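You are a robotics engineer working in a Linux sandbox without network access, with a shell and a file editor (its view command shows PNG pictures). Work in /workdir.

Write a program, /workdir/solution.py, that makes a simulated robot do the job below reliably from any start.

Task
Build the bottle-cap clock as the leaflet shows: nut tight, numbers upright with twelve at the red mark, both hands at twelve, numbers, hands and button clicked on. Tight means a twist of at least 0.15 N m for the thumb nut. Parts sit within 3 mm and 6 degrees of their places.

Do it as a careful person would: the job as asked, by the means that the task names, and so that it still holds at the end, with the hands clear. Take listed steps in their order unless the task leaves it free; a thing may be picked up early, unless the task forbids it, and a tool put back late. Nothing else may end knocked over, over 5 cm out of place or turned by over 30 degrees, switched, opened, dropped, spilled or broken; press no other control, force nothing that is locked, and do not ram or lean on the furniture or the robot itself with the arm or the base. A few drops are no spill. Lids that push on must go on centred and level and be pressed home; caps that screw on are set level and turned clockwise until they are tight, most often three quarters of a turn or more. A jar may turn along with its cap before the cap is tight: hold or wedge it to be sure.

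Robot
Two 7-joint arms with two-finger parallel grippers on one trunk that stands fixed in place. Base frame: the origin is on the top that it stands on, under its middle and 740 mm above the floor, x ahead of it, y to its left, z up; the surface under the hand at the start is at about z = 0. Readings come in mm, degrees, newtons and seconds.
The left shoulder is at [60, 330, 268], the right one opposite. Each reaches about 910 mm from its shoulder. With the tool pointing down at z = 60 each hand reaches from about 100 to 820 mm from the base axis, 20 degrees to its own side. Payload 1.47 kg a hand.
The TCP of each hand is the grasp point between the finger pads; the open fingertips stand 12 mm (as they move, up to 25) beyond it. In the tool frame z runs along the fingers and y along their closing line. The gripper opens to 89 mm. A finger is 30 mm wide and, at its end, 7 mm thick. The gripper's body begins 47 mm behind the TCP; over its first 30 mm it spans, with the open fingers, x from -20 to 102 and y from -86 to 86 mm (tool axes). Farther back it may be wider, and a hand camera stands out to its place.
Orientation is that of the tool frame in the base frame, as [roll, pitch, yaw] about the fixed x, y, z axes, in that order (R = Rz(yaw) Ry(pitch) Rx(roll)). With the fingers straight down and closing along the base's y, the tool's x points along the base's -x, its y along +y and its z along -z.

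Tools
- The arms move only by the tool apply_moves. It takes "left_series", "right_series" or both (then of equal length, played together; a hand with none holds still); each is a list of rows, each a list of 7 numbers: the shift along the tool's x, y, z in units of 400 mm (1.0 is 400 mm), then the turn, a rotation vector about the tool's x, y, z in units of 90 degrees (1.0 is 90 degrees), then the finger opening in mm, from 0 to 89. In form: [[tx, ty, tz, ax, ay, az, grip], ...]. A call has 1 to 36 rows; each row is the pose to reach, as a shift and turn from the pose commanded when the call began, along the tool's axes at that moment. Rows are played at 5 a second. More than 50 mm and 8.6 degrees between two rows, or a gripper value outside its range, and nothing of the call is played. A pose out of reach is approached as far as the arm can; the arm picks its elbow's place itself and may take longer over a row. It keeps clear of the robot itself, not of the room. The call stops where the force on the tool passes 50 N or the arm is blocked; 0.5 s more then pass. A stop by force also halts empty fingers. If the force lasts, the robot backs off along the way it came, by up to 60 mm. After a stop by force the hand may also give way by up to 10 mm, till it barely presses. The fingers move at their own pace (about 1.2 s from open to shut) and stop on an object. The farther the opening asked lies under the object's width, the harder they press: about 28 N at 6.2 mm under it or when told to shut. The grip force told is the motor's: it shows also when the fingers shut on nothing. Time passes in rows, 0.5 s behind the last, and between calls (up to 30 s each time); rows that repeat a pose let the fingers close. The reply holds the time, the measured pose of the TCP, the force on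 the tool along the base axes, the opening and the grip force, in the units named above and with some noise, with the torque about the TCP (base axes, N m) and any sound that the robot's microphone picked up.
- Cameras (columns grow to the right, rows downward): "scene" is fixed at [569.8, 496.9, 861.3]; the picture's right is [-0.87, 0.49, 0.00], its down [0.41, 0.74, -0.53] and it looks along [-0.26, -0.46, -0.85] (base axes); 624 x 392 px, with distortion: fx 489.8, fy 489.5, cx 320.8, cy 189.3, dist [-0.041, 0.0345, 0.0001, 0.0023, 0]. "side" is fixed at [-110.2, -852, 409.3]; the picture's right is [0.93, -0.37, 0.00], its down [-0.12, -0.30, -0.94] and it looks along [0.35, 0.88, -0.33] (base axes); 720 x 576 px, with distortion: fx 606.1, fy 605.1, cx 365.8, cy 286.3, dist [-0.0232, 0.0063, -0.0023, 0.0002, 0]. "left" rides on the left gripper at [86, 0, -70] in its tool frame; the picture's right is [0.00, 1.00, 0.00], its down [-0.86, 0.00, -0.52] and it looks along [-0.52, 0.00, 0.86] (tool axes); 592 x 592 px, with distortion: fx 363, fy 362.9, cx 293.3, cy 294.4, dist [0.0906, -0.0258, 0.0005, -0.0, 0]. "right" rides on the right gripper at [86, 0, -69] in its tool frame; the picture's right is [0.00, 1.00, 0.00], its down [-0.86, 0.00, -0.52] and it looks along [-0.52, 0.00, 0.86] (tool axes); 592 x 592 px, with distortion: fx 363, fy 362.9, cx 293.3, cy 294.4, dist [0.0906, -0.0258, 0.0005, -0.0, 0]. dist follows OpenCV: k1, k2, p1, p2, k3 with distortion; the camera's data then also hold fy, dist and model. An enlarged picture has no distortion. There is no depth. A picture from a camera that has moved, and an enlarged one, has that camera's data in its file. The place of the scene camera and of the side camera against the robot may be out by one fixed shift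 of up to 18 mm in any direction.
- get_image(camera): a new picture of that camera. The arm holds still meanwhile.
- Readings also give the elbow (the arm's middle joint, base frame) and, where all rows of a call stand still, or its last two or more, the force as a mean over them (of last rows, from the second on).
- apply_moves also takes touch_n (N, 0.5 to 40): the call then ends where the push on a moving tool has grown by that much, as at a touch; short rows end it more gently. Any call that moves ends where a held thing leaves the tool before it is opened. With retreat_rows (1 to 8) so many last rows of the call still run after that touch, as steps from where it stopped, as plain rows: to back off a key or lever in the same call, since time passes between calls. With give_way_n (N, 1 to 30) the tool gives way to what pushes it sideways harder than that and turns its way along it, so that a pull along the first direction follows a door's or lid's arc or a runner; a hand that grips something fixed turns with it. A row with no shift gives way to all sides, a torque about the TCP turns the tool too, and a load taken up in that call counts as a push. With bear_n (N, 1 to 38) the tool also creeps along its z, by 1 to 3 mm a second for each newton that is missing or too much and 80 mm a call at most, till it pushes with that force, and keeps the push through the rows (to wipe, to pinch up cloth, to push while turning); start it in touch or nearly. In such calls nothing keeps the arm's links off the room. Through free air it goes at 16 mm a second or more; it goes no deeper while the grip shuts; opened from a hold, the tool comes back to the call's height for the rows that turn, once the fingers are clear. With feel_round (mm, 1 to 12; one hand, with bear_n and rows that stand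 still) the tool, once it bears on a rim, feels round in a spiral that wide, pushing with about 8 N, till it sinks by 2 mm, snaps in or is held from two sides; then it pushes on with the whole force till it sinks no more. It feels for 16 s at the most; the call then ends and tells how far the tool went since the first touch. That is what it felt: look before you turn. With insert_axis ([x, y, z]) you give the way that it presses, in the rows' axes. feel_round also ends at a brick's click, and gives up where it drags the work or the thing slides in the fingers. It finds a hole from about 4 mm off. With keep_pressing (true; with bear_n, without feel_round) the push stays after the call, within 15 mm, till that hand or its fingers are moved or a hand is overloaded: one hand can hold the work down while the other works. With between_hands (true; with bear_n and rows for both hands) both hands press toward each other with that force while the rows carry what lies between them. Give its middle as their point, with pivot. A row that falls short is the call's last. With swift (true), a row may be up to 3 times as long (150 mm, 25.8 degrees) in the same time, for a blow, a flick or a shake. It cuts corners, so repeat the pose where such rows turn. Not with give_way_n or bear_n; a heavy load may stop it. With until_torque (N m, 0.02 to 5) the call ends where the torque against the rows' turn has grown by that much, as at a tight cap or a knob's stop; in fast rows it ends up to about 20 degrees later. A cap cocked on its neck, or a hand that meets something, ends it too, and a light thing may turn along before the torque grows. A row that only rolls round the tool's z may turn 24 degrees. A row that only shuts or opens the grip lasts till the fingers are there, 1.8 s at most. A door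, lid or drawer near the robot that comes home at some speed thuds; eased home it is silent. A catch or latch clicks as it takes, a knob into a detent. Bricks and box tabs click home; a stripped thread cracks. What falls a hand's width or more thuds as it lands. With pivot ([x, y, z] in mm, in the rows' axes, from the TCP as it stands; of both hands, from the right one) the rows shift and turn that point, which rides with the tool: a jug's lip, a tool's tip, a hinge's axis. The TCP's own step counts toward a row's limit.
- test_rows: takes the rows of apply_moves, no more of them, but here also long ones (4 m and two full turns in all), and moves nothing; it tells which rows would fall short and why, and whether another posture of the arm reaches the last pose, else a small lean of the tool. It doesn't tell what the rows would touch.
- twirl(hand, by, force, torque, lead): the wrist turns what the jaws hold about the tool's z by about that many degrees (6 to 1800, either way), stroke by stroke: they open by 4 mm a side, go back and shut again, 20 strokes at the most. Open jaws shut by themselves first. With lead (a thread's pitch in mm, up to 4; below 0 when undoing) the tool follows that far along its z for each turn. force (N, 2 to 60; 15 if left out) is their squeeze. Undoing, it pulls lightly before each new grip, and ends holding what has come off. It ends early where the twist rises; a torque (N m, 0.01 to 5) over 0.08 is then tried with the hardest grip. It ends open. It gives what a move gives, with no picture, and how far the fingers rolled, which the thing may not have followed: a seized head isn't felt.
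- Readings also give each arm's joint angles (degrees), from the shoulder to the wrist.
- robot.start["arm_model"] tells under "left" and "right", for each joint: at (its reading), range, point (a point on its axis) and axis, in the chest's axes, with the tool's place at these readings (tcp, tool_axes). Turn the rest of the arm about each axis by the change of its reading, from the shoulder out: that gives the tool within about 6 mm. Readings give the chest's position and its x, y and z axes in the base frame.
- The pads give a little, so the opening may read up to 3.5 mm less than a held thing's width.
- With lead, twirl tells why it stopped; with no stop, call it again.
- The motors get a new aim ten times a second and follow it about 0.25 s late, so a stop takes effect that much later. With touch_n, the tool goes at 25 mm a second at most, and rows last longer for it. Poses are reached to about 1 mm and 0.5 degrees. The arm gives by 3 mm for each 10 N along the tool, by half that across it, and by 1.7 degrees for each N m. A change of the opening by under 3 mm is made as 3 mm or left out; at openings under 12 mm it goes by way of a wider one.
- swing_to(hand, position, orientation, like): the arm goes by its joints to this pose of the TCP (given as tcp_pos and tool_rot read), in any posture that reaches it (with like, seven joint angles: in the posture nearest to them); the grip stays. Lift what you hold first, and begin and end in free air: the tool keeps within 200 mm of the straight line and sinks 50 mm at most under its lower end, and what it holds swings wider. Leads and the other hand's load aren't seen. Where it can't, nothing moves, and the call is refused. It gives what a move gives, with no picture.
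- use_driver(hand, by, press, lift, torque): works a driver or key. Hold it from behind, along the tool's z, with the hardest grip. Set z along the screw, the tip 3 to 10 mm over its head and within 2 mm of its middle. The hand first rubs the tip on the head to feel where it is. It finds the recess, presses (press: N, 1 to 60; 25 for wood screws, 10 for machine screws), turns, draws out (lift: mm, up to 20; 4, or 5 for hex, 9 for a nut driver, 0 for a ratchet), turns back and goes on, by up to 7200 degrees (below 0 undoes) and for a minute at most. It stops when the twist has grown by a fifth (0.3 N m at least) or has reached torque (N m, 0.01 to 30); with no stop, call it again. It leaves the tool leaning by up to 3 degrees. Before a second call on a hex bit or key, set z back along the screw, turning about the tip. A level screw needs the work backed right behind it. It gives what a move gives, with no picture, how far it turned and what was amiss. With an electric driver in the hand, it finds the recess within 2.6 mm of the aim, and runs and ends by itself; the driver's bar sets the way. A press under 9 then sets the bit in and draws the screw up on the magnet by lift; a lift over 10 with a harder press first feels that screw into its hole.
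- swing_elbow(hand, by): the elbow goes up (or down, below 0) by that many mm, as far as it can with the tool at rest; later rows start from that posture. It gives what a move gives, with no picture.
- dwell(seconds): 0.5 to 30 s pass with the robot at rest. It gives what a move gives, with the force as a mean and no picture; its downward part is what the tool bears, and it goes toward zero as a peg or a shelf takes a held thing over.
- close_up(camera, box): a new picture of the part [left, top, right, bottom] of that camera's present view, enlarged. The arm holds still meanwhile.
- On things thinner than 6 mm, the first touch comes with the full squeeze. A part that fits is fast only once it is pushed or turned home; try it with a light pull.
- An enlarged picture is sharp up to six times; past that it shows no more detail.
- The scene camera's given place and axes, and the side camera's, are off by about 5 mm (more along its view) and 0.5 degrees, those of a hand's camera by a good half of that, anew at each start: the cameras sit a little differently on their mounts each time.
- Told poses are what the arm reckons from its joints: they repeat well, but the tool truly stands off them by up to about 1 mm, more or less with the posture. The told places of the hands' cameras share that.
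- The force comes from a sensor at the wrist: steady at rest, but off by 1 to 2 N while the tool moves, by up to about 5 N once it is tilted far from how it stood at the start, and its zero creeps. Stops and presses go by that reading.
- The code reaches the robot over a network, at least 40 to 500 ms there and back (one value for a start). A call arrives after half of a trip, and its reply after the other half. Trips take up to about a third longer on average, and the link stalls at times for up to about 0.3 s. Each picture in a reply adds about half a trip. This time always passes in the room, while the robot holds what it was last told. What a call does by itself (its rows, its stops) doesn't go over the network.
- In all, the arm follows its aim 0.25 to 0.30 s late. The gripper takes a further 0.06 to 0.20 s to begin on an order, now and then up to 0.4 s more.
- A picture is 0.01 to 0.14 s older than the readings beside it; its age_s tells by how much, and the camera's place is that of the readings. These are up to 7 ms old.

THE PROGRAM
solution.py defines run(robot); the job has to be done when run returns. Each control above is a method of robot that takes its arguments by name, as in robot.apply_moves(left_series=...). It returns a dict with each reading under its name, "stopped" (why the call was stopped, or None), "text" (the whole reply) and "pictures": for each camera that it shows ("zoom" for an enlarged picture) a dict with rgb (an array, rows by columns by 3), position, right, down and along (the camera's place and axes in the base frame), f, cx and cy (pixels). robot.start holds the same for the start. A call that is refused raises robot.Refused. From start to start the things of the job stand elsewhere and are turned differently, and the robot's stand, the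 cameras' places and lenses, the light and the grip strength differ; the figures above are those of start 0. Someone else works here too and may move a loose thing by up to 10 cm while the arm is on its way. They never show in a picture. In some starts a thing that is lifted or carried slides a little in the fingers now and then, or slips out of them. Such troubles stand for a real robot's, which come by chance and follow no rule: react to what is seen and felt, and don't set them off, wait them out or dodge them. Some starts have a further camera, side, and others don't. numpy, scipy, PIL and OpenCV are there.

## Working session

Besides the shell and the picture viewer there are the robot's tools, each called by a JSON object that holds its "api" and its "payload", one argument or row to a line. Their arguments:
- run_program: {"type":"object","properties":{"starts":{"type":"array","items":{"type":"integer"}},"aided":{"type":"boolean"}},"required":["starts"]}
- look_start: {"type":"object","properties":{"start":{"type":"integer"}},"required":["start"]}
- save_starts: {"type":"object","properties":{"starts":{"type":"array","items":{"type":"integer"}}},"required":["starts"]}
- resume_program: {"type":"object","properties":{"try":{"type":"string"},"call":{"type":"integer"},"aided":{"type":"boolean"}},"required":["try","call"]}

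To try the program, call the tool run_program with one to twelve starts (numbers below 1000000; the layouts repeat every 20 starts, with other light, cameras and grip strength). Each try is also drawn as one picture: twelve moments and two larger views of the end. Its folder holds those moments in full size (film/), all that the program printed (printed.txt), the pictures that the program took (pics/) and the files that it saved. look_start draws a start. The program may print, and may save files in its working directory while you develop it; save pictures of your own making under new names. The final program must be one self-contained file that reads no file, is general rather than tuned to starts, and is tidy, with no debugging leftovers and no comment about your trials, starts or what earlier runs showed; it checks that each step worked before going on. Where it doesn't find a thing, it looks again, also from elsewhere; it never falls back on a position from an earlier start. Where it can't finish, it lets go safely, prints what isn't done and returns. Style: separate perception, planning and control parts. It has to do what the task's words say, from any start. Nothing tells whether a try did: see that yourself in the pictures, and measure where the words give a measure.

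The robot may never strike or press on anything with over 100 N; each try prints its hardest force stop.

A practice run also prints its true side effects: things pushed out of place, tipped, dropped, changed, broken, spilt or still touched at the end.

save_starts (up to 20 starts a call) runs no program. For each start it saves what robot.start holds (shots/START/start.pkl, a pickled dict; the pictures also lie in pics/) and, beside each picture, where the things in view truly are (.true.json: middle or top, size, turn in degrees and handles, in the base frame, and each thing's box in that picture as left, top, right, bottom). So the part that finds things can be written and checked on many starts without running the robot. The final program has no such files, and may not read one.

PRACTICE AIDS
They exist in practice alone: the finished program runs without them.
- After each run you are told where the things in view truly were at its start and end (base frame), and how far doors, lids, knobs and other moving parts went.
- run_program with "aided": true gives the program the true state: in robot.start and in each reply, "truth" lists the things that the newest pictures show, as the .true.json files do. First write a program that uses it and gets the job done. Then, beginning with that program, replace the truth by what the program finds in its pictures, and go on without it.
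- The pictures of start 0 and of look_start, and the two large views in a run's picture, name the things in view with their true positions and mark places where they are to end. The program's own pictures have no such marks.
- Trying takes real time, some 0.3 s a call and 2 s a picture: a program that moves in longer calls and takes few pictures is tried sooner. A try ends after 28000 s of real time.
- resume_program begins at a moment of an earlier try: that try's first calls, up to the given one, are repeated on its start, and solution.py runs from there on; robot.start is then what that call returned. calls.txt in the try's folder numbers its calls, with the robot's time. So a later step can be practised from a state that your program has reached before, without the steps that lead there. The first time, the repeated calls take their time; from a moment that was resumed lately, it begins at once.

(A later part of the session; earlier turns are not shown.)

```bash
cd /workdir && cat src/p2_vision.py
```

```text
# ---------------------------------------------------------------------------
# Perception: pictures, colours and the fitting of shapes to edges
# ---------------------------------------------------------------------------

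TABLE_TINT = np.array([-0.23, -0.19])

# For each paint: log(red / green), log(blue / green) and brightness, each as
# the four corners of a trapezoid of membership.
ANY = (-1e4, -1e3, 1e3, 1e4)
PAINTS = {
    "table": ((-0.6, -0.45, -0.16, -0.08), (-0.7, -0.5, -0.05, 0.05), ANY),
    "wood": ((0.04, 0.10, 0.45, 0.6), (-0.85, -0.7, -0.18, -0.1), ANY),
    "orange": ((0.19, 0.27, 0.5, 0.65), (-0.85, -0.7, -0.3, -0.2), ANY),
    "pale": ((-0.14, -0.08, 0.06, 0.12), (-0.3, -0.22, 0.15, 0.25), (70, 100, 300, 301)),
    "black": ((-0.19, -0.12, 0.14, 0.24), (-0.3, -0.14, 0.2, 0.3), (-2, -1, 80, 110)),
    "red": ((0.45, 0.7, 9, 10), (-0.6, -0.4, 0.3, 0.4), ANY),
    "blue": ((-10, -9, -0.15, -0.02), (0.1, 0.3, 9, 10), ANY),
    "brass": ((-0.35, -0.2, 0.5, 0.7), (-10, -9, -0.8, -0.6), ANY),
    "teal": ((-10, -9, -0.6, -0.42), (-0.5, -0.4, 0.05, 0.15), ANY),
}


def log_tint(rgb):
    logs = np.log(rgb + 4)
    return logs[..., [0, 2]] - logs[..., 1:2]


@dataclass
class Lens:
    """What has been learnt about one hand's camera."""
    offset: np.ndarray = field(default_factory=lambda: np.eye(4))
    cast: np.ndarray = field(default_factory=lambda: np.zeros(2))

    def learn_cast(self, view):
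        tint = log_tint(view.smooth)[(view.paint("table") > 0.5) & view.clear]
        if len(tint) > 5000:
            self.cast = np.median(tint, axis=0) - TABLE_TINT


class View:
    """An undistorted picture of a hand's camera, and the fingers that stand in it."""

    def __init__(self, picture, lens, tool, fingers):
        self.rgb = picture["rgb"].astype(np.float32)
        self.smooth = cv2.GaussianBlur(self.rgb, (0, 0), 1.0)
        self.focal, self.centre = picture["f"], np.array([picture["cx"], picture["cy"]])
        self.told = told_pose(picture)
        self.lens, self.tool, self.fingers = lens, tool, fingers
        self.size = np.array(self.rgb.shape[1::-1])
        self.clear = ~self.cover(fingers, tool, grow=6)
        self._paints = {}

    @property
    def pose(self):
        return self.told @ self.lens.offset

    def pixels_of(self, in_camera):
        return in_camera[..., :2] / np.maximum(in_camera[..., 2:], 1.0) * self.focal + self.centre

    def project(self, points):
        return self.pixels_of(carry(inverse(self.pose), points))

    def rays(self, pixels):
        flat = (np.asarray(pixels, float) - self.centre) / self.focal
        return unit(np.concatenate([flat, np.ones_like(flat[..., :1])], axis=-1)) @ self.pose[:3, :3].T

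    def at_height(self, pixels, z):
        eye, rays = place_of(self.pose), self.rays(pixels)
        return eye + rays * (z - eye[2]) / rays[..., 2:]

    def scale(self, point):
        """Pixels for each mm at this point."""
        return self.focal / max(carry(inverse(self.pose), point)[2], 1.0)

    def contains(self, pixels, border=0):
        return np.all((pixels >= border) & (pixels <= self.size - 1 - border), axis=-1)

    def cover(self, solids, pose=np.eye(4), grow=0):
        """The pixels that these solids take up."""
        mask = np.zeros(self.size[::-1], np.uint8)
        for solid in solids:
            pixels = np.clip(self.project(carry(pose, solid.corners)), -3e4, 3e4)
            outline = cv2.convexHull(np.round(pixels).astype(np.int32))
            cv2.fillConvexPoly(mask, outline, 1)
            if grow:
                cv2.polylines(mask, [outline], True, 1, 2 * int(grow))
        return mask > 0

    def paint(self, name):
        """How well each pixel matches a paint, from 0 to 1."""
        if name not in self._paints:
            tint = log_tint(self.smooth) - self.lens.cast
            channels = tint[..., 0], tint[..., 1], self.smooth[..., 1]
            fits = [np.interp(channel, corners, (0, 1, 1, 0))
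                    for channel, corners in zip(channels, PAINTS[name])]
            self._paints[name] = np.prod(fits, axis=0).astype(np.float32)
        return self._paints[name]


def told_pose(picture):
    axes = np.c_[picture["right"], picture["down"], picture["along"]]
    return frame(picture["position"], Rotation.from_matrix(axes).as_matrix())


def sample(image, pixels, outside=0.0):
    """Bilinear values of an image at a two-dimensional array of pixels."""
    pixels = np.clip(pixels, -1e4, 1e4).astype(np.float32)
    return cv2.remap(image, pixels[..., 0], pixels[..., 1], cv2.INTER_LINEAR,
                     borderMode=cv2.BORDER_CONSTANT, borderValue=outside)


@dataclass
class Edges:
    """Edge points of a shape in one view, and where the picture has them."""
    view: View
    points: np.ndarray
    normals: np.ndarray
    targets: np.ndarray
    weights: np.ndarray
    scale: float

    def misses(self, to_camera):
        """How far each point lies off its edge, in mm."""
        pixels = self.view.pixels_of(carry(to_camera, self.points))
        return np.sum((pixels - self.targets) * self.normals, axis=1) / self.scale


def edges_in_sight(view, shape, pose, others, outline_only):
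    """The shape's edge points that the view can show, with their pixels and outward normals."""
    eye = place_of(view.pose)
    index, outline = shape.visible(carry(inverse(pose), eye))
    if outline_only:
        index = index[outline]
    for solids, where in ((view.fingers, view.tool), (others, np.eye(4))):
        for solid in solids:
            points = carry(inverse(where) @ pose, shape.points[index])
            index = index[~solid.hides(points, carry(inverse(where), eye), skin=0.0)]
    index = index[view.contains(view.project(carry(pose, shape.points[index])), border=4)]
    points = shape.points[index]
    pixels = view.project(carry(pose, points))
    along = unit(view.project(carry(pose, points + 0.1 * shape.directions[index])) - pixels)
    normals = along[:, ::-1] * (1, -1)
    outside = points + 0.1 * (shape.normal_a[index] + shape.normal_b[index])
    outward = np.sum((view.project(carry(pose, outside)) - pixels) * normals, axis=1)
    return index, pixels, normals * np.where(outward < 0, -1, 1)[:, None]


def match_edges(view, shape, pose, reach, paint=None, others=()):
    """Looks for each edge point within reach (mm) of where the pose puts it.

    With a paint only the outline counts, and only where that paint ends.
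    """
    index, pixels, normals = edges_in_sight(view, shape, pose, others, paint is not None)
    scale = view.scale(place_of(pose))
    if len(index) == 0:
        return Edges(view, np.zeros((0, 3)), normals, pixels, np.zeros(0), scale)
    span = max(reach * scale, 2.5)
    steps = np.arange(-math.ceil(span) - 3, math.ceil(span) + 4)
    across = pixels[:, None] + steps[None, :, None] * normals[:, None]
    along = (normals[:, ::-1] * (1, -1))[:, None]
    colours = np.mean([sample(view.smooth, across + k * along) for k in (-1.5, 0, 1.5)], axis=0)
    sharpness = np.linalg.norm(np.gradient(colours, axis=1), axis=2)
    if paint is None:
        logs = np.log(colours + 20)
        cues = np.dstack([0.5 * logs[..., 1], logs[..., 0] - logs[..., 1], logs[..., 2] - logs[..., 1]])
        strength = np.linalg.norm(np.gradient(cues, axis=1), axis=2) / 0.03
        dip = np.maximum(np.gradient(np.gradient(colours[..., 1], axis=1), axis=1), 0)
        stroke = shape.stroke[index]
        strength[stroke], sharpness[stroke] = dip[stroke] / 3, dip[stroke]
    else:
        member = np.mean([sample(view.paint(paint), across + k * along) for k in (-1.5, 0, 1.5)], axis=0)
        strength = np.maximum(-ndimage.gaussian_filter1d(member, 1.5, axis=1, order=1), 0) / 0.08
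    strength *= view.contains(across, border=2)
    peaks = (strength >= np.roll(strength, 1, axis=1)) & (strength >= np.roll(strength, -1, axis=1))
    merit = np.sqrt(strength) * peaks * np.exp(-(steps / span) ** 2) * (np.abs(steps) <= span)
    best = np.clip(merit.argmax(axis=1), 3, len(steps) - 4)
    rows = np.arange(len(index))
    weights = np.clip(strength[rows, best] - 0.2, 0, 1) * (merit.max(axis=1) > 0)
    near = best[:, None] + np.arange(-2, 3)
    best = near[rows, sharpness[rows[:, None], near].argmax(axis=1)]
    before, peak, after = (sharpness[rows, best + k] for k in (-1, 0, 1))
    fraction = np.clip(0.5 * (after - before) / np.maximum(2 * peak - before - after, 1e-6), -0.5, 0.5)
    targets = pixels + (steps[best] + fraction)[:, None] * normals
    return Edges(view, shape.points[index], normals, targets, weights, scale)


def adjust(matches, to_camera, values, spread, tolerance):
    """Robust least squares of the edge misses; spread is each value's prior, 0 to hold it."""
    free = np.flatnonzero(spread)
    values = values.copy()
    trust = np.concatenate([m.weights * 25 / max(m.weights.sum(), 25) for m in matches]) / 0.1 ** 2

    def misses(trial):
        return np.concatenate([m.misses(to_camera(trial, m.view)) for m in matches])

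    for _ in range(4):
        now = misses(values)
        slopes = np.array([(misses(values + 1e-3 * np.eye(len(values))[k]) - now) / 1e-3 for k in free])
        weighted = slopes * trust / (1 + (now / tolerance) ** 2) ** 2
        prior = 1 / spread[free] ** 2
        values[free] -= np.linalg.solve(weighted @ slopes.T + np.diag(prior),
                                        weighted @ now + prior * values[free])
    return values


def agreement(views, shape, pose, paint=None, others=()):
    """The share of the shape's edges that the views show in their place."""
    found = total = 0
    for view in views:
        edges = match_edges(view, shape, pose, 0.6, paint, others)
        close = np.abs(edges.misses(inverse(view.pose) @ pose)) < max(0.3, 1.5 / edges.scale)
        found += np.sum(close & (edges.weights > 0.1))
        total += len(close)
    return found / max(total, 12)


def fit(views, shape, guess, spread, reaches, paint=None, others=(), start=None):
    """The pose near the guess at which the shape's edges meet those of the views."""
    spread = np.array(spread, float)
    values = np.zeros(6) if start is None else six_of(inverse(guess) @ start)
    for reach in reaches:
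        matches = [match_edges(view, shape, guess @ motion(values), reach, paint, others) for view in views]
        values = adjust(matches, lambda trial, view: inverse(view.pose) @ guess @ motion(trial),
                        values, spread, max(0.5 * reach, 1.0 / matches[0].scale))
    return guess @ motion(values)


def calibrate(views, shape, guess, spread):
    """Fits the views' lens and the pose of the shape that they all show; returns the pose."""
    lens = views[0].lens
    spread = np.r_[spread, 4, 4, 4, 0.5, 0.5, 0.5]
    values = np.r_[np.zeros(6), six_of(lens.offset)]

    def to_camera(trial, view):
        return inverse(view.told @ motion(trial[6:])) @ guess @ motion(trial[:6])

    own = [fit([view], shape, guess, (8, 8, 8, 1, 1, 3), (9, 6, 4, 2.5, 1.5, 1, 0.6)) for view in views]
    matches = [match_edges(view, shape, pose, 0.6) for view, pose in zip(views, own)]
    for tolerance in (10, 3, 1, 0.5):
        values = adjust(matches, to_camera, values, spread, tolerance)
    lens.offset = motion(values[6:])
    return guess @ motion(values[:6])
```

```bash
cd /workdir && cat src/p4_planning.py src/p5_control.py
```

```text
# ---------------------------------------------------------------------------
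# Planning: what an arm reaches, what is in the way, and how to take a part
# ---------------------------------------------------------------------------

GRASP_ROOM, RELEASE_ROOM = 8.0, 4.0
HOVER = 35.0


class Chain:
    """The joints of one arm, as the robot describes them."""

    def __init__(self, start, side):
        model = start["arm_model"][side]
        chest = frame(start["chest position"], np.array(start["chest axes"]).T)
        self.rest, self.limits = np.array(model["at"]), np.array(model["range"])
        self.points = carry(chest, model["point"])
        self.axes = unit(np.array(model["axis"]) @ chest[:3, :3].T)
        self.tool = chest @ frame(model["tcp"], Rotation.from_matrix(np.array(model["tool_axes"]).T).as_matrix())
        self.foot = self.points[0] * (1, 1, 0)
        self.roll_sense = -np.sign(self.axes[6] @ self.tool[:3, 2])

    def forward(self, angles):
        """The tool's pose, and a point on each joint's axis with that axis."""
        swings = Rotation.from_rotvec(self.axes * (angles - self.rest)[:, None], degrees=True).as_matrix()
        pose, points, axes = np.eye(4), [], []
        for point, axis, swing in zip(self.points, self.axes, swings):
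            points.append(carry(pose, point))
            axes.append(pose[:3, :3] @ axis)
            pose = pose @ frame(point - swing @ point, swing)
        return pose @ self.tool, np.array(points), np.array(axes)

    def solve(self, tool):
        """Joint angles for a tool pose, with the elbow up and room to spare; None out of reach."""
        azimuth, *_, roll = self.polar(tool)
        angles = np.array([azimuth * self.axes[0, 2], 0, 0, 110, 0, 70, self.roll_sense * roll])
        spare = np.array([5, 5, 5, 4, 5, 5, 10])
        for _ in range(30):
            pose, points, axes = self.forward(angles)
            miss = np.r_[(place_of(tool) - place_of(pose)) / 300, np.radians(six_of(tool @ inverse(pose))[3:])]
            if length(miss) < 1e-3:
                return angles
            slopes = np.vstack([np.cross(axes, place_of(pose) - points).T / 300, axes.T])
            slopes[:, 2] = 0
            step = slopes.T @ np.linalg.solve(slopes @ slopes.T + 1e-4 * np.eye(6), miss)
            angles = angles + np.degrees(step) * min(1, 0.5 / np.abs(step).max())
            angles = np.clip(angles, self.limits[:, 0] + spare, self.limits[:, 1] - spare)
        return None

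    def polar(self, tool, angles=None):
        """A tool pose as azimuth, radius and height about the foot, two angles of lean and the roll."""
        x, y, z = place_of(tool) - self.foot
        azimuth = bearing((x, y))
        local = turn(z=-azimuth) @ tool @ turn(x=180)
        lean = unit(np.cross(UP, local[:3, 2])) * tilt_of(local)
        roll = yaw_of(turn(*-lean) @ local)
        if angles is not None:
            roll = self.roll_sense * angles[6] + wrap(roll - self.roll_sense * angles[6])
        return np.array([azimuth, math.hypot(x, y), z, lean[0], lean[1], roll])

    def from_polar(self, values):
        azimuth, radius, z, lean_x, lean_y, roll = values
        return (frame(self.foot) @ turn(z=azimuth) @ shift(radius, 0, z) @ turn(lean_x, lean_y)
                @ turn(z=roll) @ turn(x=180))


@dataclass
class Cloud:
    """Points on a moving thing, each with the room that it needs."""
    points: np.ndarray
    radii: np.ndarray

    @staticmethod
    def around(solids, step, radius):
        points = np.vstack([solid.skin(step) for solid in solids])
        return Cloud(points, np.full(len(points), float(radius)))

    def moved(self, pose):
        return Cloud(carry(pose, self.points), self.radii)

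    def __add__(self, other):
        return Cloud(np.vstack([self.points, other.points]), np.r_[self.radii, other.radii])

    def clearance(self, obstacles, enough=12.0):
        """The least distance to the table and the obstacles, up to enough."""
        least = min(enough, (self.points[:, 2] - self.radii).min())
        low = self.points - (self.radii + enough)[:, None]
        high = self.points + (self.radii + enough)[:, None]
        lowest, highest = low.min(axis=0), high.max(axis=0)
        for solid in obstacles:
            if np.all(solid.low < highest) and np.all(solid.high > lowest):
                near = np.flatnonzero(low[:, 2] < solid.high[2])
                near = near[np.all((low[near] < solid.high) & (high[near] > solid.low), axis=1)]
                if len(near):
                    least = min(least, (solid.distance(self.points[near]) - self.radii[near]).min())
        return least


@functools.lru_cache(maxsize=None)
def finger_cloud(opening, room=0):
    """The fingers at an opening, and opened by room from there."""
    clouds = [Cloud.around(finger_solids(width, fingertip(opening)), 2.5, 0) for width in {opening, opening + room}]
    cloud = functools.reduce(Cloud.__add__, clouds)
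    behind = fingertip(opening) - cloud.points[:, 2]
    keep = (behind < 12) | (np.arange(len(behind)) % 5 == 0)
    return Cloud(cloud.points[keep], np.interp(behind[keep], (12, 30), (0, 4)))


@functools.lru_cache(maxsize=None)
def body_cloud(opening):
    return Cloud.around(body_solids(opening), 12, 8)


@functools.lru_cache(maxsize=None)
def part_cloud(part):
    return Cloud.around(part.shape.solids, max(2.0, np.ptp(part.corners) / 25), 0)


def arm_fits(chain, tool, opening, obstacles):
    """Whether the arm can hold the tool there with its body, wrist and forearm clear."""
    if body_cloud(round(opening)).moved(tool).clearance(obstacles) < 0:
        return False
    angles = chain.solve(tool)
    if angles is None:
        return False
    points = chain.forward(angles)[1]
    forearm = Cloud(np.linspace(points[3], points[5], 8), np.full(8, 62.0))
    return forearm.clearance([solid for solid in obstacles if solid.distance(chain.foot + UP) > 0]) >= 0


def tool_fits(chain, tool, opening, obstacles):
    return (finger_cloud(round(opening)).moved(tool).clearance(obstacles) > 8
            and arm_fits(chain, tool, opening, obstacles))


def routes(chain, start, angles, goal, cloud, obstacles):
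    """Clear ways between two tool poses, lowest first: up, round the arm's foot and down."""
    first, last = chain.polar(start, angles), chain.polar(goal, chain.solve(goal))
    change = np.abs(last - first)
    count = max(1, math.ceil(max(change[0] * max(first[1], last[1]) / 1400, change[1] / 25, *(change[3:] / 10))))
    wanted = min(10, *(cloud.moved(pose).clearance(obstacles) - 1 for pose in (start, goal)))
    for rise, bulge in itertools.product((0, 20, 45, 80, 130, 200), (0, 60, -60)):
        way = np.linspace(first, last, count + 1)
        way[:, 2] = max(first[2], last[2]) + rise
        way[:, 1] += bulge * np.sin(np.linspace(0, math.pi, count + 1))
        poses = [chain.from_polar(values) for values in way]
        if all(cloud.moved(pose).clearance(obstacles) >= wanted for pose in poses):
            yield poses + [goal]


@dataclass
class Plan:
    """How to move a part: the tool's pose on it, and where it is to end."""
    chain: Chain
    grasp: np.ndarray
    target: np.ndarray
    room: float


def grasp_on(part, hold, lean, aside=0.0, depth=0.0):
    """The tool's pose on the part; the middle of its band lies aside on the pads and depth behind their tips."""
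    return (hold @ shift(z=np.mean(part.band)) @ turn(x=180) @ turn(y=lean)
            @ shift(x=-aside, z=depth - fingertip(part.width)))


@functools.lru_cache(maxsize=None)
def seatings(part, lean):
    """Places for the part on the pads as (cost, aside, depth), those that hold it best first."""
    line = np.linspace((0, 0, part.band[0]), (0, 0, part.band[1]), 12)
    options = []
    for aside, depth in itertools.product((0, -5, 5, -9, 9, -11.5, 11.5), np.arange(-1, 8, 0.5)):
        x, _, z = carry(inverse(grasp_on(part, np.eye(4), lean, aside, depth)), line).T
        inside = np.minimum(PAD_HALF_WIDTH - np.abs(x), fingertip(part.width) - z)
        held = np.clip(inside / 2.5, 0, 1).mean()
        if held > 0.35:
            options.append((2 * (1 - held) + 0.03 * abs(aside) + 0.02 * depth, aside, depth))
    return sorted(options)


def fixed_targets(part, seat):
    """The poses in which a part is rightly seated."""
    poses = [seat @ spin for spin in turns(part.period)]
    return lambda chain, grasp: [(0, pose) for pose in poses]


def plan_moves(chains, part, source, targets, obstacles):
    """Yields plans for taking a part from its source to one of the targets, the best first.

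    targets(chain, grasp) lists (cost, pose of the part). Candidates are only
    checked in full when they come to the head of the queue.
    """
    queue, order = [], itertools.count()
    for chain, (index, hold), lean in itertools.product(chains, enumerate(part.holds), range(-180, 180, 10)):
        grasp = grasp_on(part, hold, lean)
        if strain(chain, source @ grasp) < 3.5:
            for cost, target in targets(chain, grasp):
                cost += strain(chain, source @ grasp) + strain(chain, target @ grasp) + hindrance(part, hold)
                queue.append((cost, next(order), (chain, index, lean, target)))
    heapq.heapify(queue)
    reached = {}

    def reaches(chain, tool):
        key = chain, np.round(tool, 1).tobytes()
        if key not in reached:
            reached[key] = all(arm_fits(chain, shift(z=z) @ tool, part.width + GRASP_ROOM, obstacles)
                               for z in (0, HOVER + 15))
        return reached[key]

    while queue:
        cost, _, entry = heapq.heappop(queue)
        if isinstance(entry, Plan):
            yield entry
            continue
        chain, index, lean, target = entry
        grasp = grasp_on(part, part.holds[index], lean)
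        if reaches(chain, source @ grasp) and reaches(chain, target @ grasp):
            best = best_seating(part, part.holds[index], lean, source, target, obstacles)
            if best:
                heapq.heappush(queue, (cost + best[0] - 1.0, next(order), Plan(chain, best[1], target, best[2])))


def strain(chain, tool):
    """A cost for tool poses that lean, roll far or lie near the ends of the arm's reach."""
    offset = place_of(tool) - chain.foot
    roll = abs(wrap(yaw_of(tool) - bearing(offset)))
    radius = length(offset[:2])
    return (tilt_of(tool @ turn(x=180)) / 15 + 0.3 * (roll / 180) ** 2
            + max(radius - 620, 250 - radius, 0) / 150)


def hindrance(part, hold):
    """A cost for holds in which the camera sees little of a hand's blade."""
    return 0.3 * abs(hold[1, 0]) if part in (HOUR_HAND, MINUTE_HAND) else 0


def best_seating(part, hold, lean, source, target, obstacles):
    """The firmest clear grasp with this hold and lean, as (cost, grasp, room to open); or None."""
    middle = carry(hold, (0, 0, np.mean(part.band)))
    own = [solid for solid in part.shape.solids if solid.distance(middle) > 0]
    width, best = round(part.width), None
    tips = np.array([(x, y * width / 2, fingertip(width)) for x in (-16, 16) for y in (-1, 1)])
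    for cost, aside, depth in seatings(part, lean):
        if best and cost >= best[0]:
            break
        grasp = grasp_on(part, hold, lean, aside, depth)
        if min(carry(pose @ grasp, tips)[:, 2].min() for pose in (source, target)) < 0.8:
            continue
        spare = min([solid.distance(carry(grasp, finger_cloud(width, RELEASE_ROOM).points)).min() for solid in own]
                    + [finger_cloud(width, RELEASE_ROOM).moved(target @ grasp).clearance(obstacles, 1.5)])
        for extra, room in ((0, GRASP_ROOM), (0.5, RELEASE_ROOM)):
            if spare < 0.7:
                break
            least = min(spare, finger_cloud(width, room).moved(source @ grasp).clearance(obstacles, 1.5))
            total = cost + extra + 0.8 * (1.5 - least)
            if least >= 0.7 and (best is None or total < best[0]):
                best = total, grasp, room
    return best


# ---------------------------------------------------------------------------
# Control: one arm with its fingers and its camera
# ---------------------------------------------------------------------------

class Arm:
    def __init__(self, robot, side):
        self.robot, self.side = robot, side
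        self.chain = Chain(robot.start, side)
        self.lens = Lens()
        self.load = None
        self.note(robot.start)
        self.reckon()
        self.opening = min(self.width, 89.0)
        self.camera = robot.start["pictures"][side]
        self.mount = inverse(self.tool) @ told_pose(self.camera)

    def note(self, reply):
        rotation = Rotation.from_euler("xyz", reply[f"{self.side}_tool_rot"], degrees=True)
        self.tool = frame(reply[f"{self.side}_tcp_pos"], rotation.as_matrix())
        self.angles = np.array(reply[f"{self.side}_joint angles"])
        self.force = np.array(reply[f"{self.side}_contact_force"])
        self.width = reply[f"{self.side}_gripper_width"]
        self.reply = reply
        return reply

    def reckon(self, aim=None):
        """Keeps track of the commanded pose, from which rows count; the tool strays about it a little."""
        self.readings = 1 if aim is None else min(self.readings + 1, 6)
        self.aim = self.tool if aim is None else aim @ motion(six_of(inverse(aim) @ self.tool) / self.readings)

    def rows(self, poses):
        """The rows that lead through the poses; their turns run on past half a circle."""
        rows, before = [], np.zeros(3)
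        for pose in poses:
            six = six_of(inverse(self.aim) @ pose)
            before = min((six[3:] - extra * unit(six[3:]) for extra in (0, 360)), key=lambda way: length(way - before))
            rows.append([*map(float, six[:3] / 400), *map(float, before / 90), self.opening])
        return {f"{self.side}_series": rows}

    def play(self, poses, pace=40.0, rest=0, **options):
        """Moves through the poses, pace mm a row at most; tells why it was stopped, if it was."""
        steps = subdivide([self.aim, *poses], pace)
        steps += steps[-1:] * rest
        while steps:
            count = 1
            while count < min(len(steps), 36) and gap_between(self.aim, steps[count])[1] < 165:
                count += 1
            start, end = self.aim, steps[count - 1]
            self.note(self.robot.apply_moves(**self.rows(steps[:count]), **options))
            if self.reply["stopped"] and "touch_n" in options:
                way = unit(place_of(end) - place_of(start))
                self.aim = frame(place_of(start) + way * (way @ (place_of(self.tool) - place_of(start))), end[:3, :3])
            elif self.reply["stopped"] or "bear_n" in options or gap_between(self.tool, end)[0] > 2:
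                self.reckon()
            elif gap_between(start, end)[0] > 10:
                self.reckon(end)
            else:
                self.aim = end
            if self.reply["stopped"]:
                return self.reply["stopped"]
            steps = steps[count:]
        return None

    def can_play(self, poses):
        rows = self.rows(poses[::math.ceil(len(poses) / 30)] + poses[-1:])
        return "fall short" not in self.robot.test_rows(**rows)["text"]

    def move(self, pose, pace=40.0):
        stopped = self.play([pose], pace, rest=1)
        if stopped or gap_between(self.tool, pose)[0] > 4:
            raise Trouble(f"the {self.side} arm did not get to its pose: {stopped or 'it fell short'}")

    def feel_to(self, pose, push=3.0, pace=3.0):
        """Moves gently toward a pose until something pushes back; tells how many mm are left."""
        way = unit(place_of(pose) - place_of(self.aim))
        self.play([pose], pace, touch_n=push)
        return float(way @ (place_of(pose) - place_of(self.tool)))

    def travel(self, goal, obstacles, pace=40.0):
        cloud = finger_cloud(round(self.width)) + body_cloud(round(self.width))
        if self.load:
            cloud += part_cloud(self.load.part).moved(self.load.hold)
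        for way in itertools.islice(routes(self.chain, self.aim, self.angles, goal, cloud, obstacles), 6):
            if self.can_play(way):
                stopped = self.play(way, pace, rest=1)
                if stopped:
                    raise Trouble(f"the {self.side} arm was stopped on its way: {stopped}")
                if gap_between(self.tool, goal)[0] < 4:
                    return
                break
        raise Trouble(f"the {self.side} arm found no clear way")

    def swing(self, goal):
        """Goes by the joints, through free air, and ends with the elbow up."""
        angles = self.chain.solve(goal)
        if angles is None:
            raise Trouble(f"a pose is out of the {self.side} arm's reach")
        orientation = Rotation.from_matrix(goal[:3, :3]).as_euler("xyz", degrees=True)
        self.note(self.robot.swing_to(hand=self.side, position=place_of(goal).tolist(),
                                      orientation=orientation.tolist(), like=angles.tolist()))
        self.wait()
        self.reckon()

    def wait(self, seconds=0.5):
        self.note(self.robot.dwell(seconds=seconds))

    def set_fingers(self, opening):
        self.opening = float(np.clip(opening, 0, 89))
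        self.play([self.aim], rest=1)

    def look(self, point=None, size=None):
        """A view of a field size mm wide around a point, or of all that the camera sees."""
        rows, columns = self.camera["rgb"].shape[:2]
        window = [0, 0, columns, rows]
        if point is not None:
            seen = carry(inverse(self.tool @ self.mount @ self.lens.offset), point)
            flat = seen[:2] / max(seen[2], 1.0)
            flat *= 1 + self.camera["dist"][0] * min(flat @ flat, 1.0)
            half = np.clip(self.camera["f"] * size / 2 / max(seen[2], 1.0), columns / 12, min(rows, columns) / 2)
            middle = np.clip(flat * self.camera["f"] + (self.camera["cx"], self.camera["cy"]),
                             half, (columns - half, rows - half))
            window = [*(middle - half), *(middle + half)]
        picture = self.robot.close_up(camera=self.side, box=[float(edge) for edge in window])["pictures"]["zoom"]
        return View(picture, self.lens, self.tool, finger_solids(self.width))


@dataclass
class Load:
    """A part in the fingers, and its pose in the tool's frame."""
    part: Part
    hold: np.ndarray


def subdivide(poses, pace, sweep=8.0):
    """The poses after the first, with steps between them of at most pace mm and sweep degrees."""
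    steps = []
    for before, after in zip(poses, poses[1:]):
        six = six_of(inverse(before) @ after)
        count = max(1, math.ceil(max(length(six[:3]) / pace, length(six[3:]) / sweep)))
        steps += [before @ motion(six * k / count) for k in range(1, count + 1)]
    return steps
```

```bash
cd /workdir && cat dev/log.py dev/t0.py dev/common.py dev/build.sh dev/multi.py
```

```text
# ---- development logging (not part of the final program) ----
import pickle as _pk, time as _tm, traceback as _tb, os as _os
_LOG=open('log.txt','a'); _N=[0]; _T0=_tm.time()
def L(*a):
    print(*[np.round(x,2).tolist() if isinstance(x,np.ndarray) else (round(x,2) if isinstance(x,float) else x) for x in a],file=_LOG,flush=True)
def P6(p): return np.r_[place_of(p),yaw_of(p),tilt_of(p)]
_note=Arm.note
def _note2(self,reply):
    r=_note(self,reply)
    extra=[l for l in reply['text'].split('\n') if not l.startswith(('left_','right_','chest','time_s')) and 'joints allow' not in l and l.strip() and not l.startswith('truth')]
    if reply is not self.robot.start: L(' ',self.side[0],reply['time_s'],np.r_[place_of(self.tool),yaw_of(self.tool),180-tilt_of(self.tool)].round(1),'w',self.width,'F',self.force,*[e.replace('; the commanded pose now lies on the row\'s line, as far along as the tool got','').replace('the force on the tool changed by as much as was asked','TOUCH')[:330] for e in extra])
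    return r
Arm.note=_note2
_look=Arm.look
def _look2(self,point=None,size=None):
    v=_look(self,point,size); _N[0]+=1; v.n=_N[0]
    _pk.dump(dict(rgb=v.rgb.astype(np.uint8),f=v.focal,cx=v.centre[0],cy=v.centre[1],position=v.told[:3,3],right=v.told[:3,0],down=v.told[:3,1],along=v.told[:3,2],tcp=place_of(v.tool),R=v.tool[:3,:3],w=self.width,offset=self.lens.offset,cast=self.lens.cast,side=self.side),open(f'v{v.n:03d}.pkl','wb'))
    L('  view',v.n,self.side[0])
    return v
Arm.look=_look2
def SHOW(v,items,tag=''):
    im=np.clip(v.rgb[:,:,::-1]*1.2,0,255).astype(np.uint8).copy()
    for shape,pose in items:
        for q in edges_in_sight(v,shape,pose,(),False)[1]: cv2.circle(im,(int(q[0]*16),int(q[1]*16)),14,(255,0,255),-1,cv2.LINE_AA,4)
    cv2.imwrite(f'o{v.n:03d}{tag}.jpg',im)

def calibrate_arm(arm,shape,guess,obstacles):
    centre=place_of(guess); az,radius,*_=arm.chain.polar(frame(centre))
    stand=np.array([az,min(radius,600),centre[2]+190,0,0,0.]); views=[]
    for roll,d in ((0,(0,0,0)),(125,(0,0,0)),(-125,(0,0,0)),(-60,(0,50,-70)),(0,(0,-50,-70))):
        arm.travel(arm.chain.from_polar(stand+np.r_[d,0,0,roll]),obstacles); views.append(arm.look(centre+(0,0,8),250))
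    arm.lens.learn_cast(views[0])
    pose=calibrate(views,shape,guess,(8,8,0,0,0,3)); L('cal',arm.side,six_of(arm.lens.offset),P6(pose),agreement(views,shape,pose)); return pose
def refit(arm,shape,guess,size,spread,reaches,point=None,paint=None,name=''):
    v=arm.look(carry(guess,(shape.points.min(0)+shape.points.max(0))/2) if point is None else point,size)
    p=fit([v],shape,guess,spread,reaches,paint); L('fit',name,P6(p),'d',six_of(inverse(guess)@p),'agree',agreement([v],shape,p)); SHOW(v,[(shape,p)],name); return p
def take(arm,part,src,plan,obs,size,spread=(3,3,.3,0,0,3),reaches=(3,2,1,.6,.4)):
    arm.opening=part.width+plan.room
    arm.travel(src@plan.grasp@shift(z=-(HOVER if part is not DIAL else 70)),obs)
    src=refit(arm,part.shape,src,size,spread,reaches,name='pick')
    pick=src@plan.grasp
    arm.move(pick@shift(z=-20)); L('left',arm.feel_to(pick))
    hold=inverse(arm.tool)@src
    arm.set_fingers(part.width-8); arm.load=Load(part,hold)
    arm.move(shift(z=HOVER)@arm.aim,pace=10)
    return hold
import sys,glob,pickle,copy,json,os
for _f in sorted(glob.glob('/workdir/src/p*.py')): exec(compile(open(_f).read(),_f,'exec'),globals())
np.set_printoptions(precision=2,suppress=True,linewidth=170)
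def load(path,lens=None,w=88.8):
    p=pickle.load(open(path,'rb'))
    if 'dist' in p:
        K=np.array([[p['f'],0,p['cx']],[0,p['fy'],p['cy']],[0,0,1]]); K2=K.copy(); K2[1,1]=p['f']
        p['rgb']=cv2.undistort(p['rgb'],K,p['dist'],None,K2)
    return View(p,lens or Lens(),frame(p['tcp'],p['R']),finger_solids(w) if 'finger_solids' in globals() else [])
def overlay(view,items,crop=None,size=592,gain=1.2):
    im=np.clip(view.rgb[:,:,::-1]*gain,0,255).astype(np.uint8)
    x0,y0,s=0,0,592
    if crop is not None:
        c=view.project(crop[0]); s=int(crop[1]*view.scale(crop[0])); x0,y0=int(c[0]-s/2),int(c[1]-s/2)
    k=size/s
    im=cv2.warpAffine(im,np.array([[k,0,-k*x0],[0,k,-k*y0]]),(size,size),flags=cv2.INTER_LINEAR)
    for shape,pose in items:
        idx,px,_=edges_in_sight(view,shape,pose,(),False)
        for q in (px-(x0,y0))*k: cv2.circle(im,(int(q[0]*16),int(q[1]*16)),12,(255,0,255),-1,cv2.LINE_AA,4)
    return im
def tile(ims,cols,out='/workdir/tmp/s.png'):
    ims=list(ims)
    while len(ims)%cols: ims.append(np.zeros_like(ims[0]))
    cv2.imwrite(out,np.vstack([np.hstack(ims[i:i+cols]) for i in range(0,len(ims),cols)]))
def label(im,t): cv2.putText(im,t,(4,14),0,0.45,(0,255,255),1); return im
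from scipy.spatial import cKDTree
def dims_fit(build,dims,V,pose,spread,reaches=(2,1.5,1,0.7,0.5,0.4,0.3),lens=False,sig=1.0,name=''):
    keys=list(dims); dims=dict(dims); sp=np.r_[spread,[sig]*len(keys),np.array([4,4,4,.5,.5,.5])*lens]
    for r in reaches:
        S=build(**dims); G=[]
        for k in keys:
            S2=build(**{**dims,k:dims[k]+1e-3}); d,i=cKDTree(S2.points).query(S.points)
            G.append((S2.points[i]-S.points)/1e-3*(d<0.01)[:,None])
        G=np.array(G).reshape(len(keys),len(S.points),3); tree=cKDTree(S.points); M=[]
        for v in V:
            e=match_edges(v,S,pose,r); i=tree.query(e.points)[1]; P0=e.points.copy()
            def misses(t,e=e,g=G[:,i],P0=P0):
                pts=P0+np.tensordot(t[6:-6],g,1)
                px=e.view.pixels_of(carry(inverse(e.view.pose@motion(t[-6:]))@pose@motion(t[:6]),pts))
                return np.sum((px-e.targets)*e.normals,1)/e.scale
            e.misses=misses; M.append(e)
        t=adjust(M,lambda t,v:t,np.zeros(len(sp)),sp,max(r/2,1/M[0].scale))
        pose=pose@motion(t[:6])
        for k,d in zip(keys,t[6:-6]): dims[k]+=d
        if lens: V[0].lens.offset=V[0].lens.offset@motion(t[-6:])
    S=build(**dims)
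    print(name,six_of(pose),{k:round(float(v),2) for k,v in dims.items()},'agree',round(agreement(V,S,pose),2),six_of(V[0].lens.offset) if lens else '')
    return S,pose
#!/bin/bash
# build.sh [dev files...]  -> solution.py
cd /workdir; cat src/p*.py "$@" > solution.py; python3 -m py_compile solution.py && wc -l solution.py
import sys,pickle,cv2,numpy as np,glob
# multi.py cols size path1 path2 ...
cols,size=int(sys.argv[1]),int(sys.argv[2]); ims=[]
for f in sys.argv[3:]:
    im=pickle.load(open(f,'rb'))['rgb'][:,:,::-1].copy() if f.endswith('pkl') else cv2.imread(f)
    if im is None: continue
    im=cv2.resize(im,(size,size*im.shape[0]//im.shape[1]),interpolation=cv2.INTER_AREA)
    im=cv2.copyMakeBorder(im,0,max(0,size-im.shape[0]),0,0,0)[:size]
    cv2.putText(im,f.replace('runs/','').replace('pics/','')[:-4],(5,14),0,0.45,(0,255,255),1); ims.append(im)
while len(ims)%cols: ims.append(np.zeros_like(ims[0]))
cv2.imwrite('/workdir/tmp/s.png',np.vstack([np.hstack(ims[i:i+cols]) for i in range(0,len(ims),cols)]))
```

{"api": "resume_program", "payload": {
  "try": "012_start5",
  "call": 148
}}

```text
start 5: the program ran to its end; ended at 598 s after 99 calls; force stops 0; side effects: none; picture: runs/013_start5/film.png
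truly, at the start (base frame, mm): clock movement middle [160.0, 28.0, 29.0], turned 6.0 degrees; clock face board middle [370.0, 182.0, 42.0], turned -103.0 degrees; steel washer middle [408.0, -218.0, 21.0], turned -86.0 degrees; number cap middle [205.0, -221.0, 26.0], turned -85.0 degrees; number cap middle [199.0, -273.0, 26.0], turned -122.0 degrees; number cap middle [193.0, -325.0, 26.0], turned -92.0 degrees; number cap middle [186.0, -376.0, 26.0], turned -67.0 degrees; number cap middle [257.0, -228.0, 26.0], turned -107.0 degrees; number cap middle [251.0, -279.0, 26.0], turned -79.0 degrees; number cap middle [244.0, -331.0, 26.0], turned -129.0 degrees; number cap middle [238.0, -383.0, 26.0], turned -89.0 degrees; number cap middle [309.0, -234.0, 26.0], turned -112.0 degrees; number cap middle [302.0, -286.0, 26.0], turned -73.0 degrees; number cap middle [296.0, -337.0, 26.0], turned -103.0 degrees; number cap middle [289.0, -389.0, 26.0], turned -62.0 degrees; thumb nut middle [477.0, -280.0, 15.0], turned 73.0 degrees
truly, at the end (base frame, mm): clock movement middle [358.0, -50.0, 41.0], turned -90.0 degrees; clock face board middle [345.0, -50.0, 35.0], turned -90.0 degrees; steel washer middle [345.0, -50.0, 34.0], turned -64.0 degrees; number cap middle [205.0, -221.0, 26.0], turned -85.0 degrees; number cap middle [199.0, -273.0, 26.0], turned -122.0 degrees; number cap middle [193.0, -325.0, 26.0], turned -92.0 degrees; number cap middle [186.0, -376.0, 26.0], turned -67.0 degrees; number cap middle [257.0, -228.0, 26.0], turned -107.0 degrees; number cap middle [251.0, -279.0, 26.0], turned -79.0 degrees; number cap middle [244.0, -331.0, 26.0], turned -129.0 degrees; number cap middle [238.0, -383.0, 26.0], turned -89.0 degrees; number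 cap middle [345.0, -132.0, 40.0], turned -90.0 degrees; number cap middle [302.0, -286.0, 26.0], turned -73.0 degrees; number cap middle [296.0, -337.0, 26.0], turned -103.0 degrees; number cap middle [289.0, -389.0, 26.0], turned -62.0 degrees; thumb nut middle [346.0, -50.0, 39.0], turned 93.0 degrees
```

```bash
cd /workdir && cut -c1-330 runs/013_start5/log.txt | tail -n 135
```

```text
  l 425.8 [295.1, 440.0, 330.0, 25.0, 0.2] w 34.1 F [0.9, 0.3, 0.3]
  r 427.2 [345.6, -48.9, 111.8, 23.2, 0.3] w 26.7 F [0.2, -0.1, -0.2]
  r 430.4 [344.5, -48.8, 242.9, 44.4, 0.2] w 59.5 F [0.3, 0.1, 0.1]
  view 1 r
  r 433.6 [344.8, -49.4, 123.5, 44.4, 0.4] w 59.5 F [0.4, 0.1, 0.2]
  view 2 r
  r 441.4 [344.2, -48.9, 122.6, 169.4, 0.1] w 59.5 F [0.2, 0.1, 0.1]
  view 3 r
  r 450.0 [344.4, -49.1, 122.6, 9.5, 0.1] w 59.5 F [0.2, 0.0, -0.1]
  r 454.9 [344.4, -49.0, 122.2, -80.4, 0.3] w 59.5 F [0.2, -0.3, -0.2]
  view 4 r
  r 460.2 [379.9, -13.6, 122.4, -15.4, 0.1] w 59.5 F [0.2, -0.3, 0.3]
  view 5 r
cal right [-2.12, 2.67, 6.13, 0.05, -0.07, 0.11] [344.62, -49.1, 28.0, -0.49, 0.2] 0.87
  r 465.9 [344.2, -48.8, 117.8, 45.1, 0.1] w 59.5 F [0.0, 0.2, 0.0]
  view 6 r
  r 472.0 [344.7, -49.2, 117.5, 135.0, 0.1] w 59.5 F [0.1, 0.1, 0.0]
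  view 7 r
shaft [0.76, 0.22, -16.58, 0.0, 0.0, 0.0] 0.63
  r 479.2 [223.5, -440.9, 134.0, 120.0, 0.2] w 59.5 F [0.3, -0.1, 0.1]
  view 8 r
  r 482.5 [251.6, -370.5, 134.1, 142.2, 0.2] w 59.5 F [-0.1, -0.2, -0.2]
  view 9 r
  r 485.8 [270.3, -296.0, 133.7, 162.2, 0.1] w 59.5 F [0.1, -0.3, -0.1]
  view 10 r
  r 488.9 [279.5, -225.1, 134.3, 176.6, 0.2] w 59.5 F [0.2, -0.1, 0.1]
  view 11 r
  r 493.4 [279.2, -444.9, 134.6, 123.6, 0.2] w 59.5 F [0.2, 0.0, -0.3]
  view 12 r
  r 496.6 [301.2, -379.5, 133.9, 139.8, 0.3] w 59.5 F [0.2, 0.0, 0.2]
  view 13 r
  r 499.8 [318.0, -311.0, 134.1, 154.7, 0.2] w 59.5 F [0.2, 0.0, -0.2]
  view 14 r
  r 502.9 [329.7, -243.5, 134.2, 167.8, 0.1] w 59.5 F [0.0, -0.3, 0.0]
  view 15 r
  r 507.2 [333.5, -450.2, 134.1, 125.6, 0.2] w 59.5 F [0.2, 0.1, 0.1]
  view 16 r
  r 510.4 [351.8, -387.1, 134.2, 138.3, 0.2] w 59.5 F [0.0, -0.1, 0.0]
  view 17 r
  r 513.5 [367.7, -321.7, 133.7, 150.5, 0.0] w 59.5 F [0.1, -0.1, -0.1]
  view 18 r
  r 516.6 [379.3, -257.7, 134.0, 161.2, 0.2] w 59.5 F [0.2, -0.2, 0.1]
  view 19 r
  r 525.9 [313.0, -232.3, 81.0, 23.0, 0.1] w 39.7 F [0.3, 0.1, 0.1]
  view 20 r
fit pick [309.79, -232.9, 23.08, -22.0, 0.0] d [0.32, 1.32, 0.08, 0.0, 0.0, 0.0] agree 0.53
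  r 527.8 [314.3, -231.0, 66.2, 23.1, 0.1] w 39.7 F [0.1, -0.1, 0.1]
  r 530.2 [314.6, -230.5, 45.9, 23.1, 0.1] w 39.7 F [0.1, -0.1, -0.1]
left 0.02
  r 532.5 [314.5, -230.5, 46.0, 23.1, 0.1] w 30.7 F [-0.1, -0.1, 0.2]
  r 534.5 [314.5, -230.8, 81.0, 23.1, 0.1] w 30.7 F [0.0, -0.1, -0.1]
  r 537.4 [347.3, -126.7, 85.3, 44.4, 0.2] w 30.7 F [0.2, -0.2, 0.1]
  view 21 r
fit held [344.01, -130.51, 62.66, -0.7, 0.22] d [0.23, 0.15, 0.2, 0.0, 0.0, 0.0] agree 0.4
hold [-5.06, 0.34, 22.63, -166.12, -68.98, 0.08]
  view 22 r
fit dial [344.47, -49.21, 27.81, -0.5, 0.21] d [-0.15, -0.12, -0.19, 0.16, 0.12, -0.02] agree 0.84
  r 539.9 [347.4, -127.5, 69.2, 44.3, 0.3] w 30.7 F [0.2, 0.0, 0.3]
  r 541.7 [348.1, -126.9, 63.2, 44.4, 0.4] w 30.7 F [2.3, -0.6, 0.1] stopped in row 5 (right hand): TOUCH
cap left 4.03
  r 544.8 [348.7, -127.3, 60.0, 44.3, 0.4] w 30.7 F [1.1, -0.9, 7.5] heard: snap
bear 8 0.82
  r 548.0 [349.0, -126.8, 58.2, 44.3, 0.2] w 30.7 F [-1.1, -2.0, 13.4]
bear 15 -0.98
  r 551.1 [349.0, -126.7, 58.1, 44.3, 0.1] w 30.7 F [-6.0, -5.3, 25.2]
bear 25 -1.08
  r 553.0 [348.9, -126.8, 58.2, 44.3, 0.2] w 30.7 F [0.1, -1.3, 10.3]
pull 4.9
  r 555.4 [348.9, -126.8, 58.1, 44.3, 0.2] w 36.9 F [0.3, -0.2, 0.2]
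  r 556.9 [347.2, -127.5, 84.9, 44.4, 0.2] w 36.9 F [0.3, 0.0, 0.1]
  view 23 r
  r 564.1 [410.7, -317.7, 71.2, -85.7, 0.2] w 22.9 F [0.1, -0.2, 0.2]
  view 24 r
fit pick [410.05, -317.76, 9.89, -85.86, 0.0] d [-0.05, -0.05, -0.11, 0.0, 0.0, 0.14] agree 0.98
  r 566.0 [410.7, -317.4, 56.8, -85.7, 0.2] w 22.9 F [0.0, -0.1, 0.3]
  r 568.4 [410.8, -317.8, 36.5, -85.7, 0.2] w 22.9 F [0.1, -0.5, 0.2]
left -0.11
  r 570.9 [410.7, -317.6, 36.4, -85.7, 0.4] w 14.9 F [0.2, -0.2, 0.2]
  r 572.8 [410.4, -317.8, 71.0, -85.8, 0.2] w 14.9 F [0.1, -0.2, 0.0]
  r 577.5 [345.7, -47.7, 105.0, -0.5, 0.1] w 14.9 F [0.5, -0.2, -0.1]
  view 25 r
fit held [345.74, -48.04, 78.42, -0.88, 0.1] d [0.1, 0.41, 0.03, -0.0, 0.0, -0.22] agree 0.95
hold [0.09, 0.3, 26.58, -179.9, -0.6, 0.31]
  view 26 r
fit dial [344.55, -49.29, 27.98, -0.45, 0.22] d [0.08, -0.08, 0.17, -0.12, -0.13, 0.05] agree 0.86
  r 580.1 [345.7, -48.5, 98.7, 0.0, 0.1] w 14.9 F [0.4, -0.2, 0.2]
  r 582.7 [345.7, -48.8, 81.2, 0.0, 0.1] w 14.9 F [0.0, -0.3, 0.4] stopped in row 9 (right hand): TOUCH
hour left 7.64
  r 585.9 [345.5, -48.8, 80.6, 0.0, 0.3] w 14.9 F [-2.0, -2.3, 4.9]
bear 8 7.04
  r 589.0 [345.3, -49.2, 72.5, 0.0, 0.3] w 14.9 F [-5.3, -5.2, 14.8]
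bear 15 -1.06
  r 592.1 [346.6, -49.0, 69.2, 0.0, 0.2] w 14.9 F [-7.8, -10.2, 26.2]
bear 25 -4.36
  r 594.1 [346.6, -49.0, 69.3, 0.0, 0.2] w 14.9 F [-2.9, -5.3, 11.9]
pull 4.9
  r 596.5 [346.5, -49.1, 69.4, 0.0, 0.1] w 19.5 F [0.2, 0.1, 0.1]
  r 598.1 [345.3, -48.9, 95.3, 0.0, 0.1] w 19.5 F [0.3, 0.0, 0.1]
Traceback (most recent call last):
  File "solution.py", line 1089, in run
    L('pull',a.feel_to(shift(z=5)@a.aim,4,1)); leave(HOUR_HAND,carry(bd,(10,0,25)))
                                               ~~~~~^^^^^^^^^^^^^^^^^^^^^^^^^^^^^^^
  File "solution.py", line 1079, in leave
    a.set_fingers(part.width+5); a.load=None; a.move(shift(z=30)@a.aim,pace=15); a.look(at,70)
                                              ~~~~~~^^^^^^^^^^^^^^^^^^^^^^^^^^^
  File "solution.py", line 919, in move
    raise Trouble(f"the {self.side} arm did not get to its pose: {stopped or 'it fell short'}")
<run_path>.Trouble: the right arm did not get to its pose: it fell short

real 280.88
```

View /workdir/runs/013_start5/film.png

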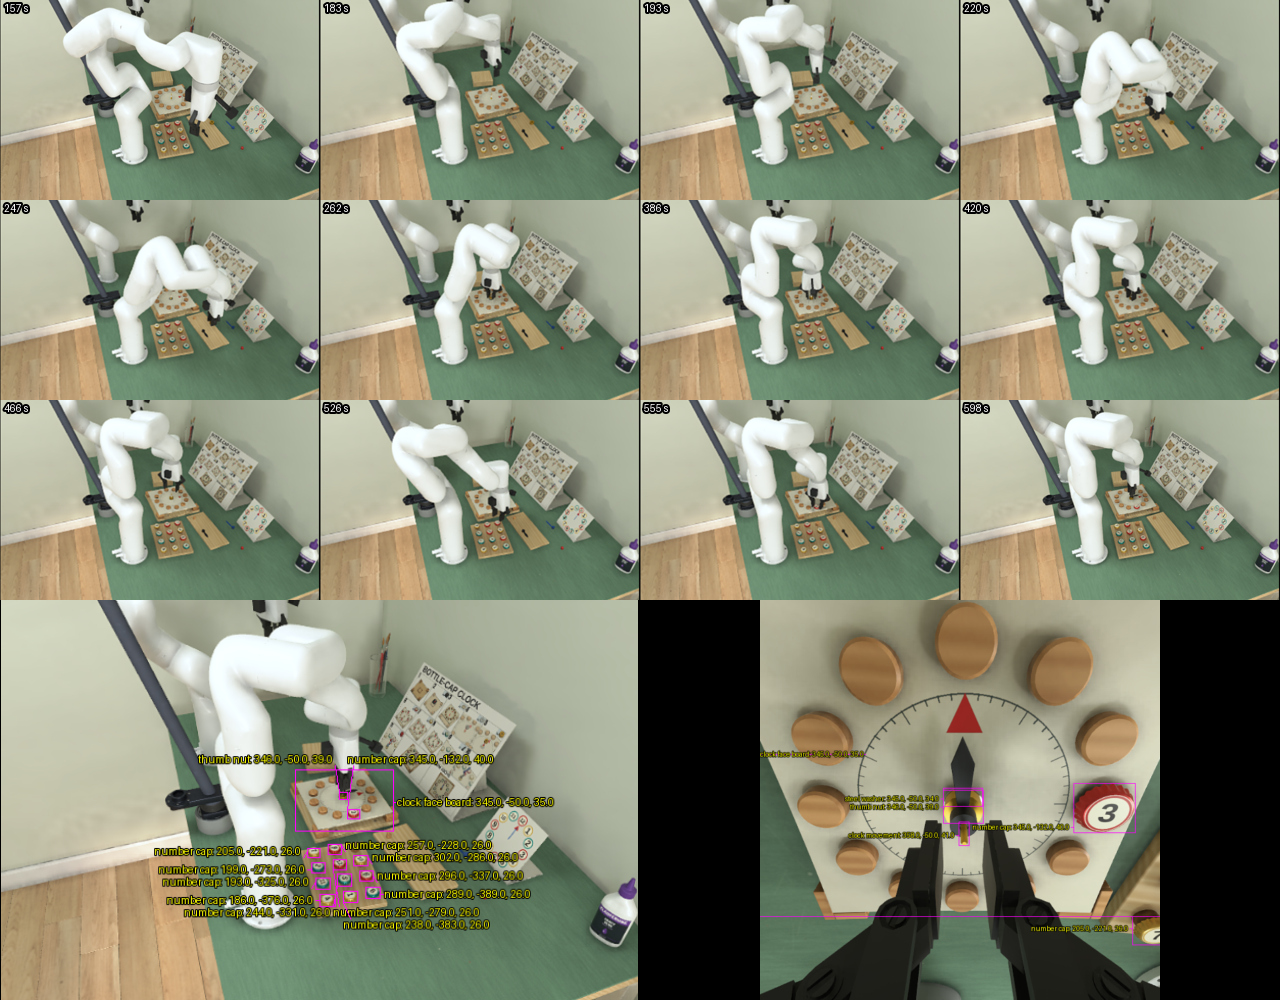

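```bash
cd /workdir && tail -n 32 runs/013_start5/calls.txt | cut -c1-200; python3 dev/multi.py 4 400 runs/013_start5/o020pick.jpg runs/013_start5/o021held.jpg runs/013_start5/v023.pkl runs/013_start5/o024pick.jpg runs/013_start5/o025held.jpg runs/013_start5/o006.jpg runs/013_start5/o007.jpg runs/013_start5/o026dial.jpg
```

```text
216 535.0 s test_rows
217 537.4 s apply_moves
218 537.7 s close_up
219 538.3 s close_up
220 539.9 s apply_moves
221 541.7 s apply_moves
222 544.8 s apply_moves
223 548.0 s apply_moves
224 551.1 s apply_moves
225 553.0 s apply_moves
226 555.4 s apply_moves
227 556.9 s apply_moves
228 557.3 s close_up
229 558.2 s test_rows
230 564.1 s apply_moves
231 564.5 s close_up
232 566.0 s apply_moves
233 568.4 s apply_moves
234 570.9 s apply_moves
235 572.8 s apply_moves
236 573.3 s test_rows
237 577.5 s apply_moves
238 577.8 s close_up
239 578.5 s close_up
240 580.1 s apply_moves
241 582.7 s apply_moves
242 585.9 s apply_moves
243 589.0 s apply_moves
244 592.1 s apply_moves
245 594.1 s apply_moves
246 596.5 s apply_moves
247 598.1 s apply_moves
```

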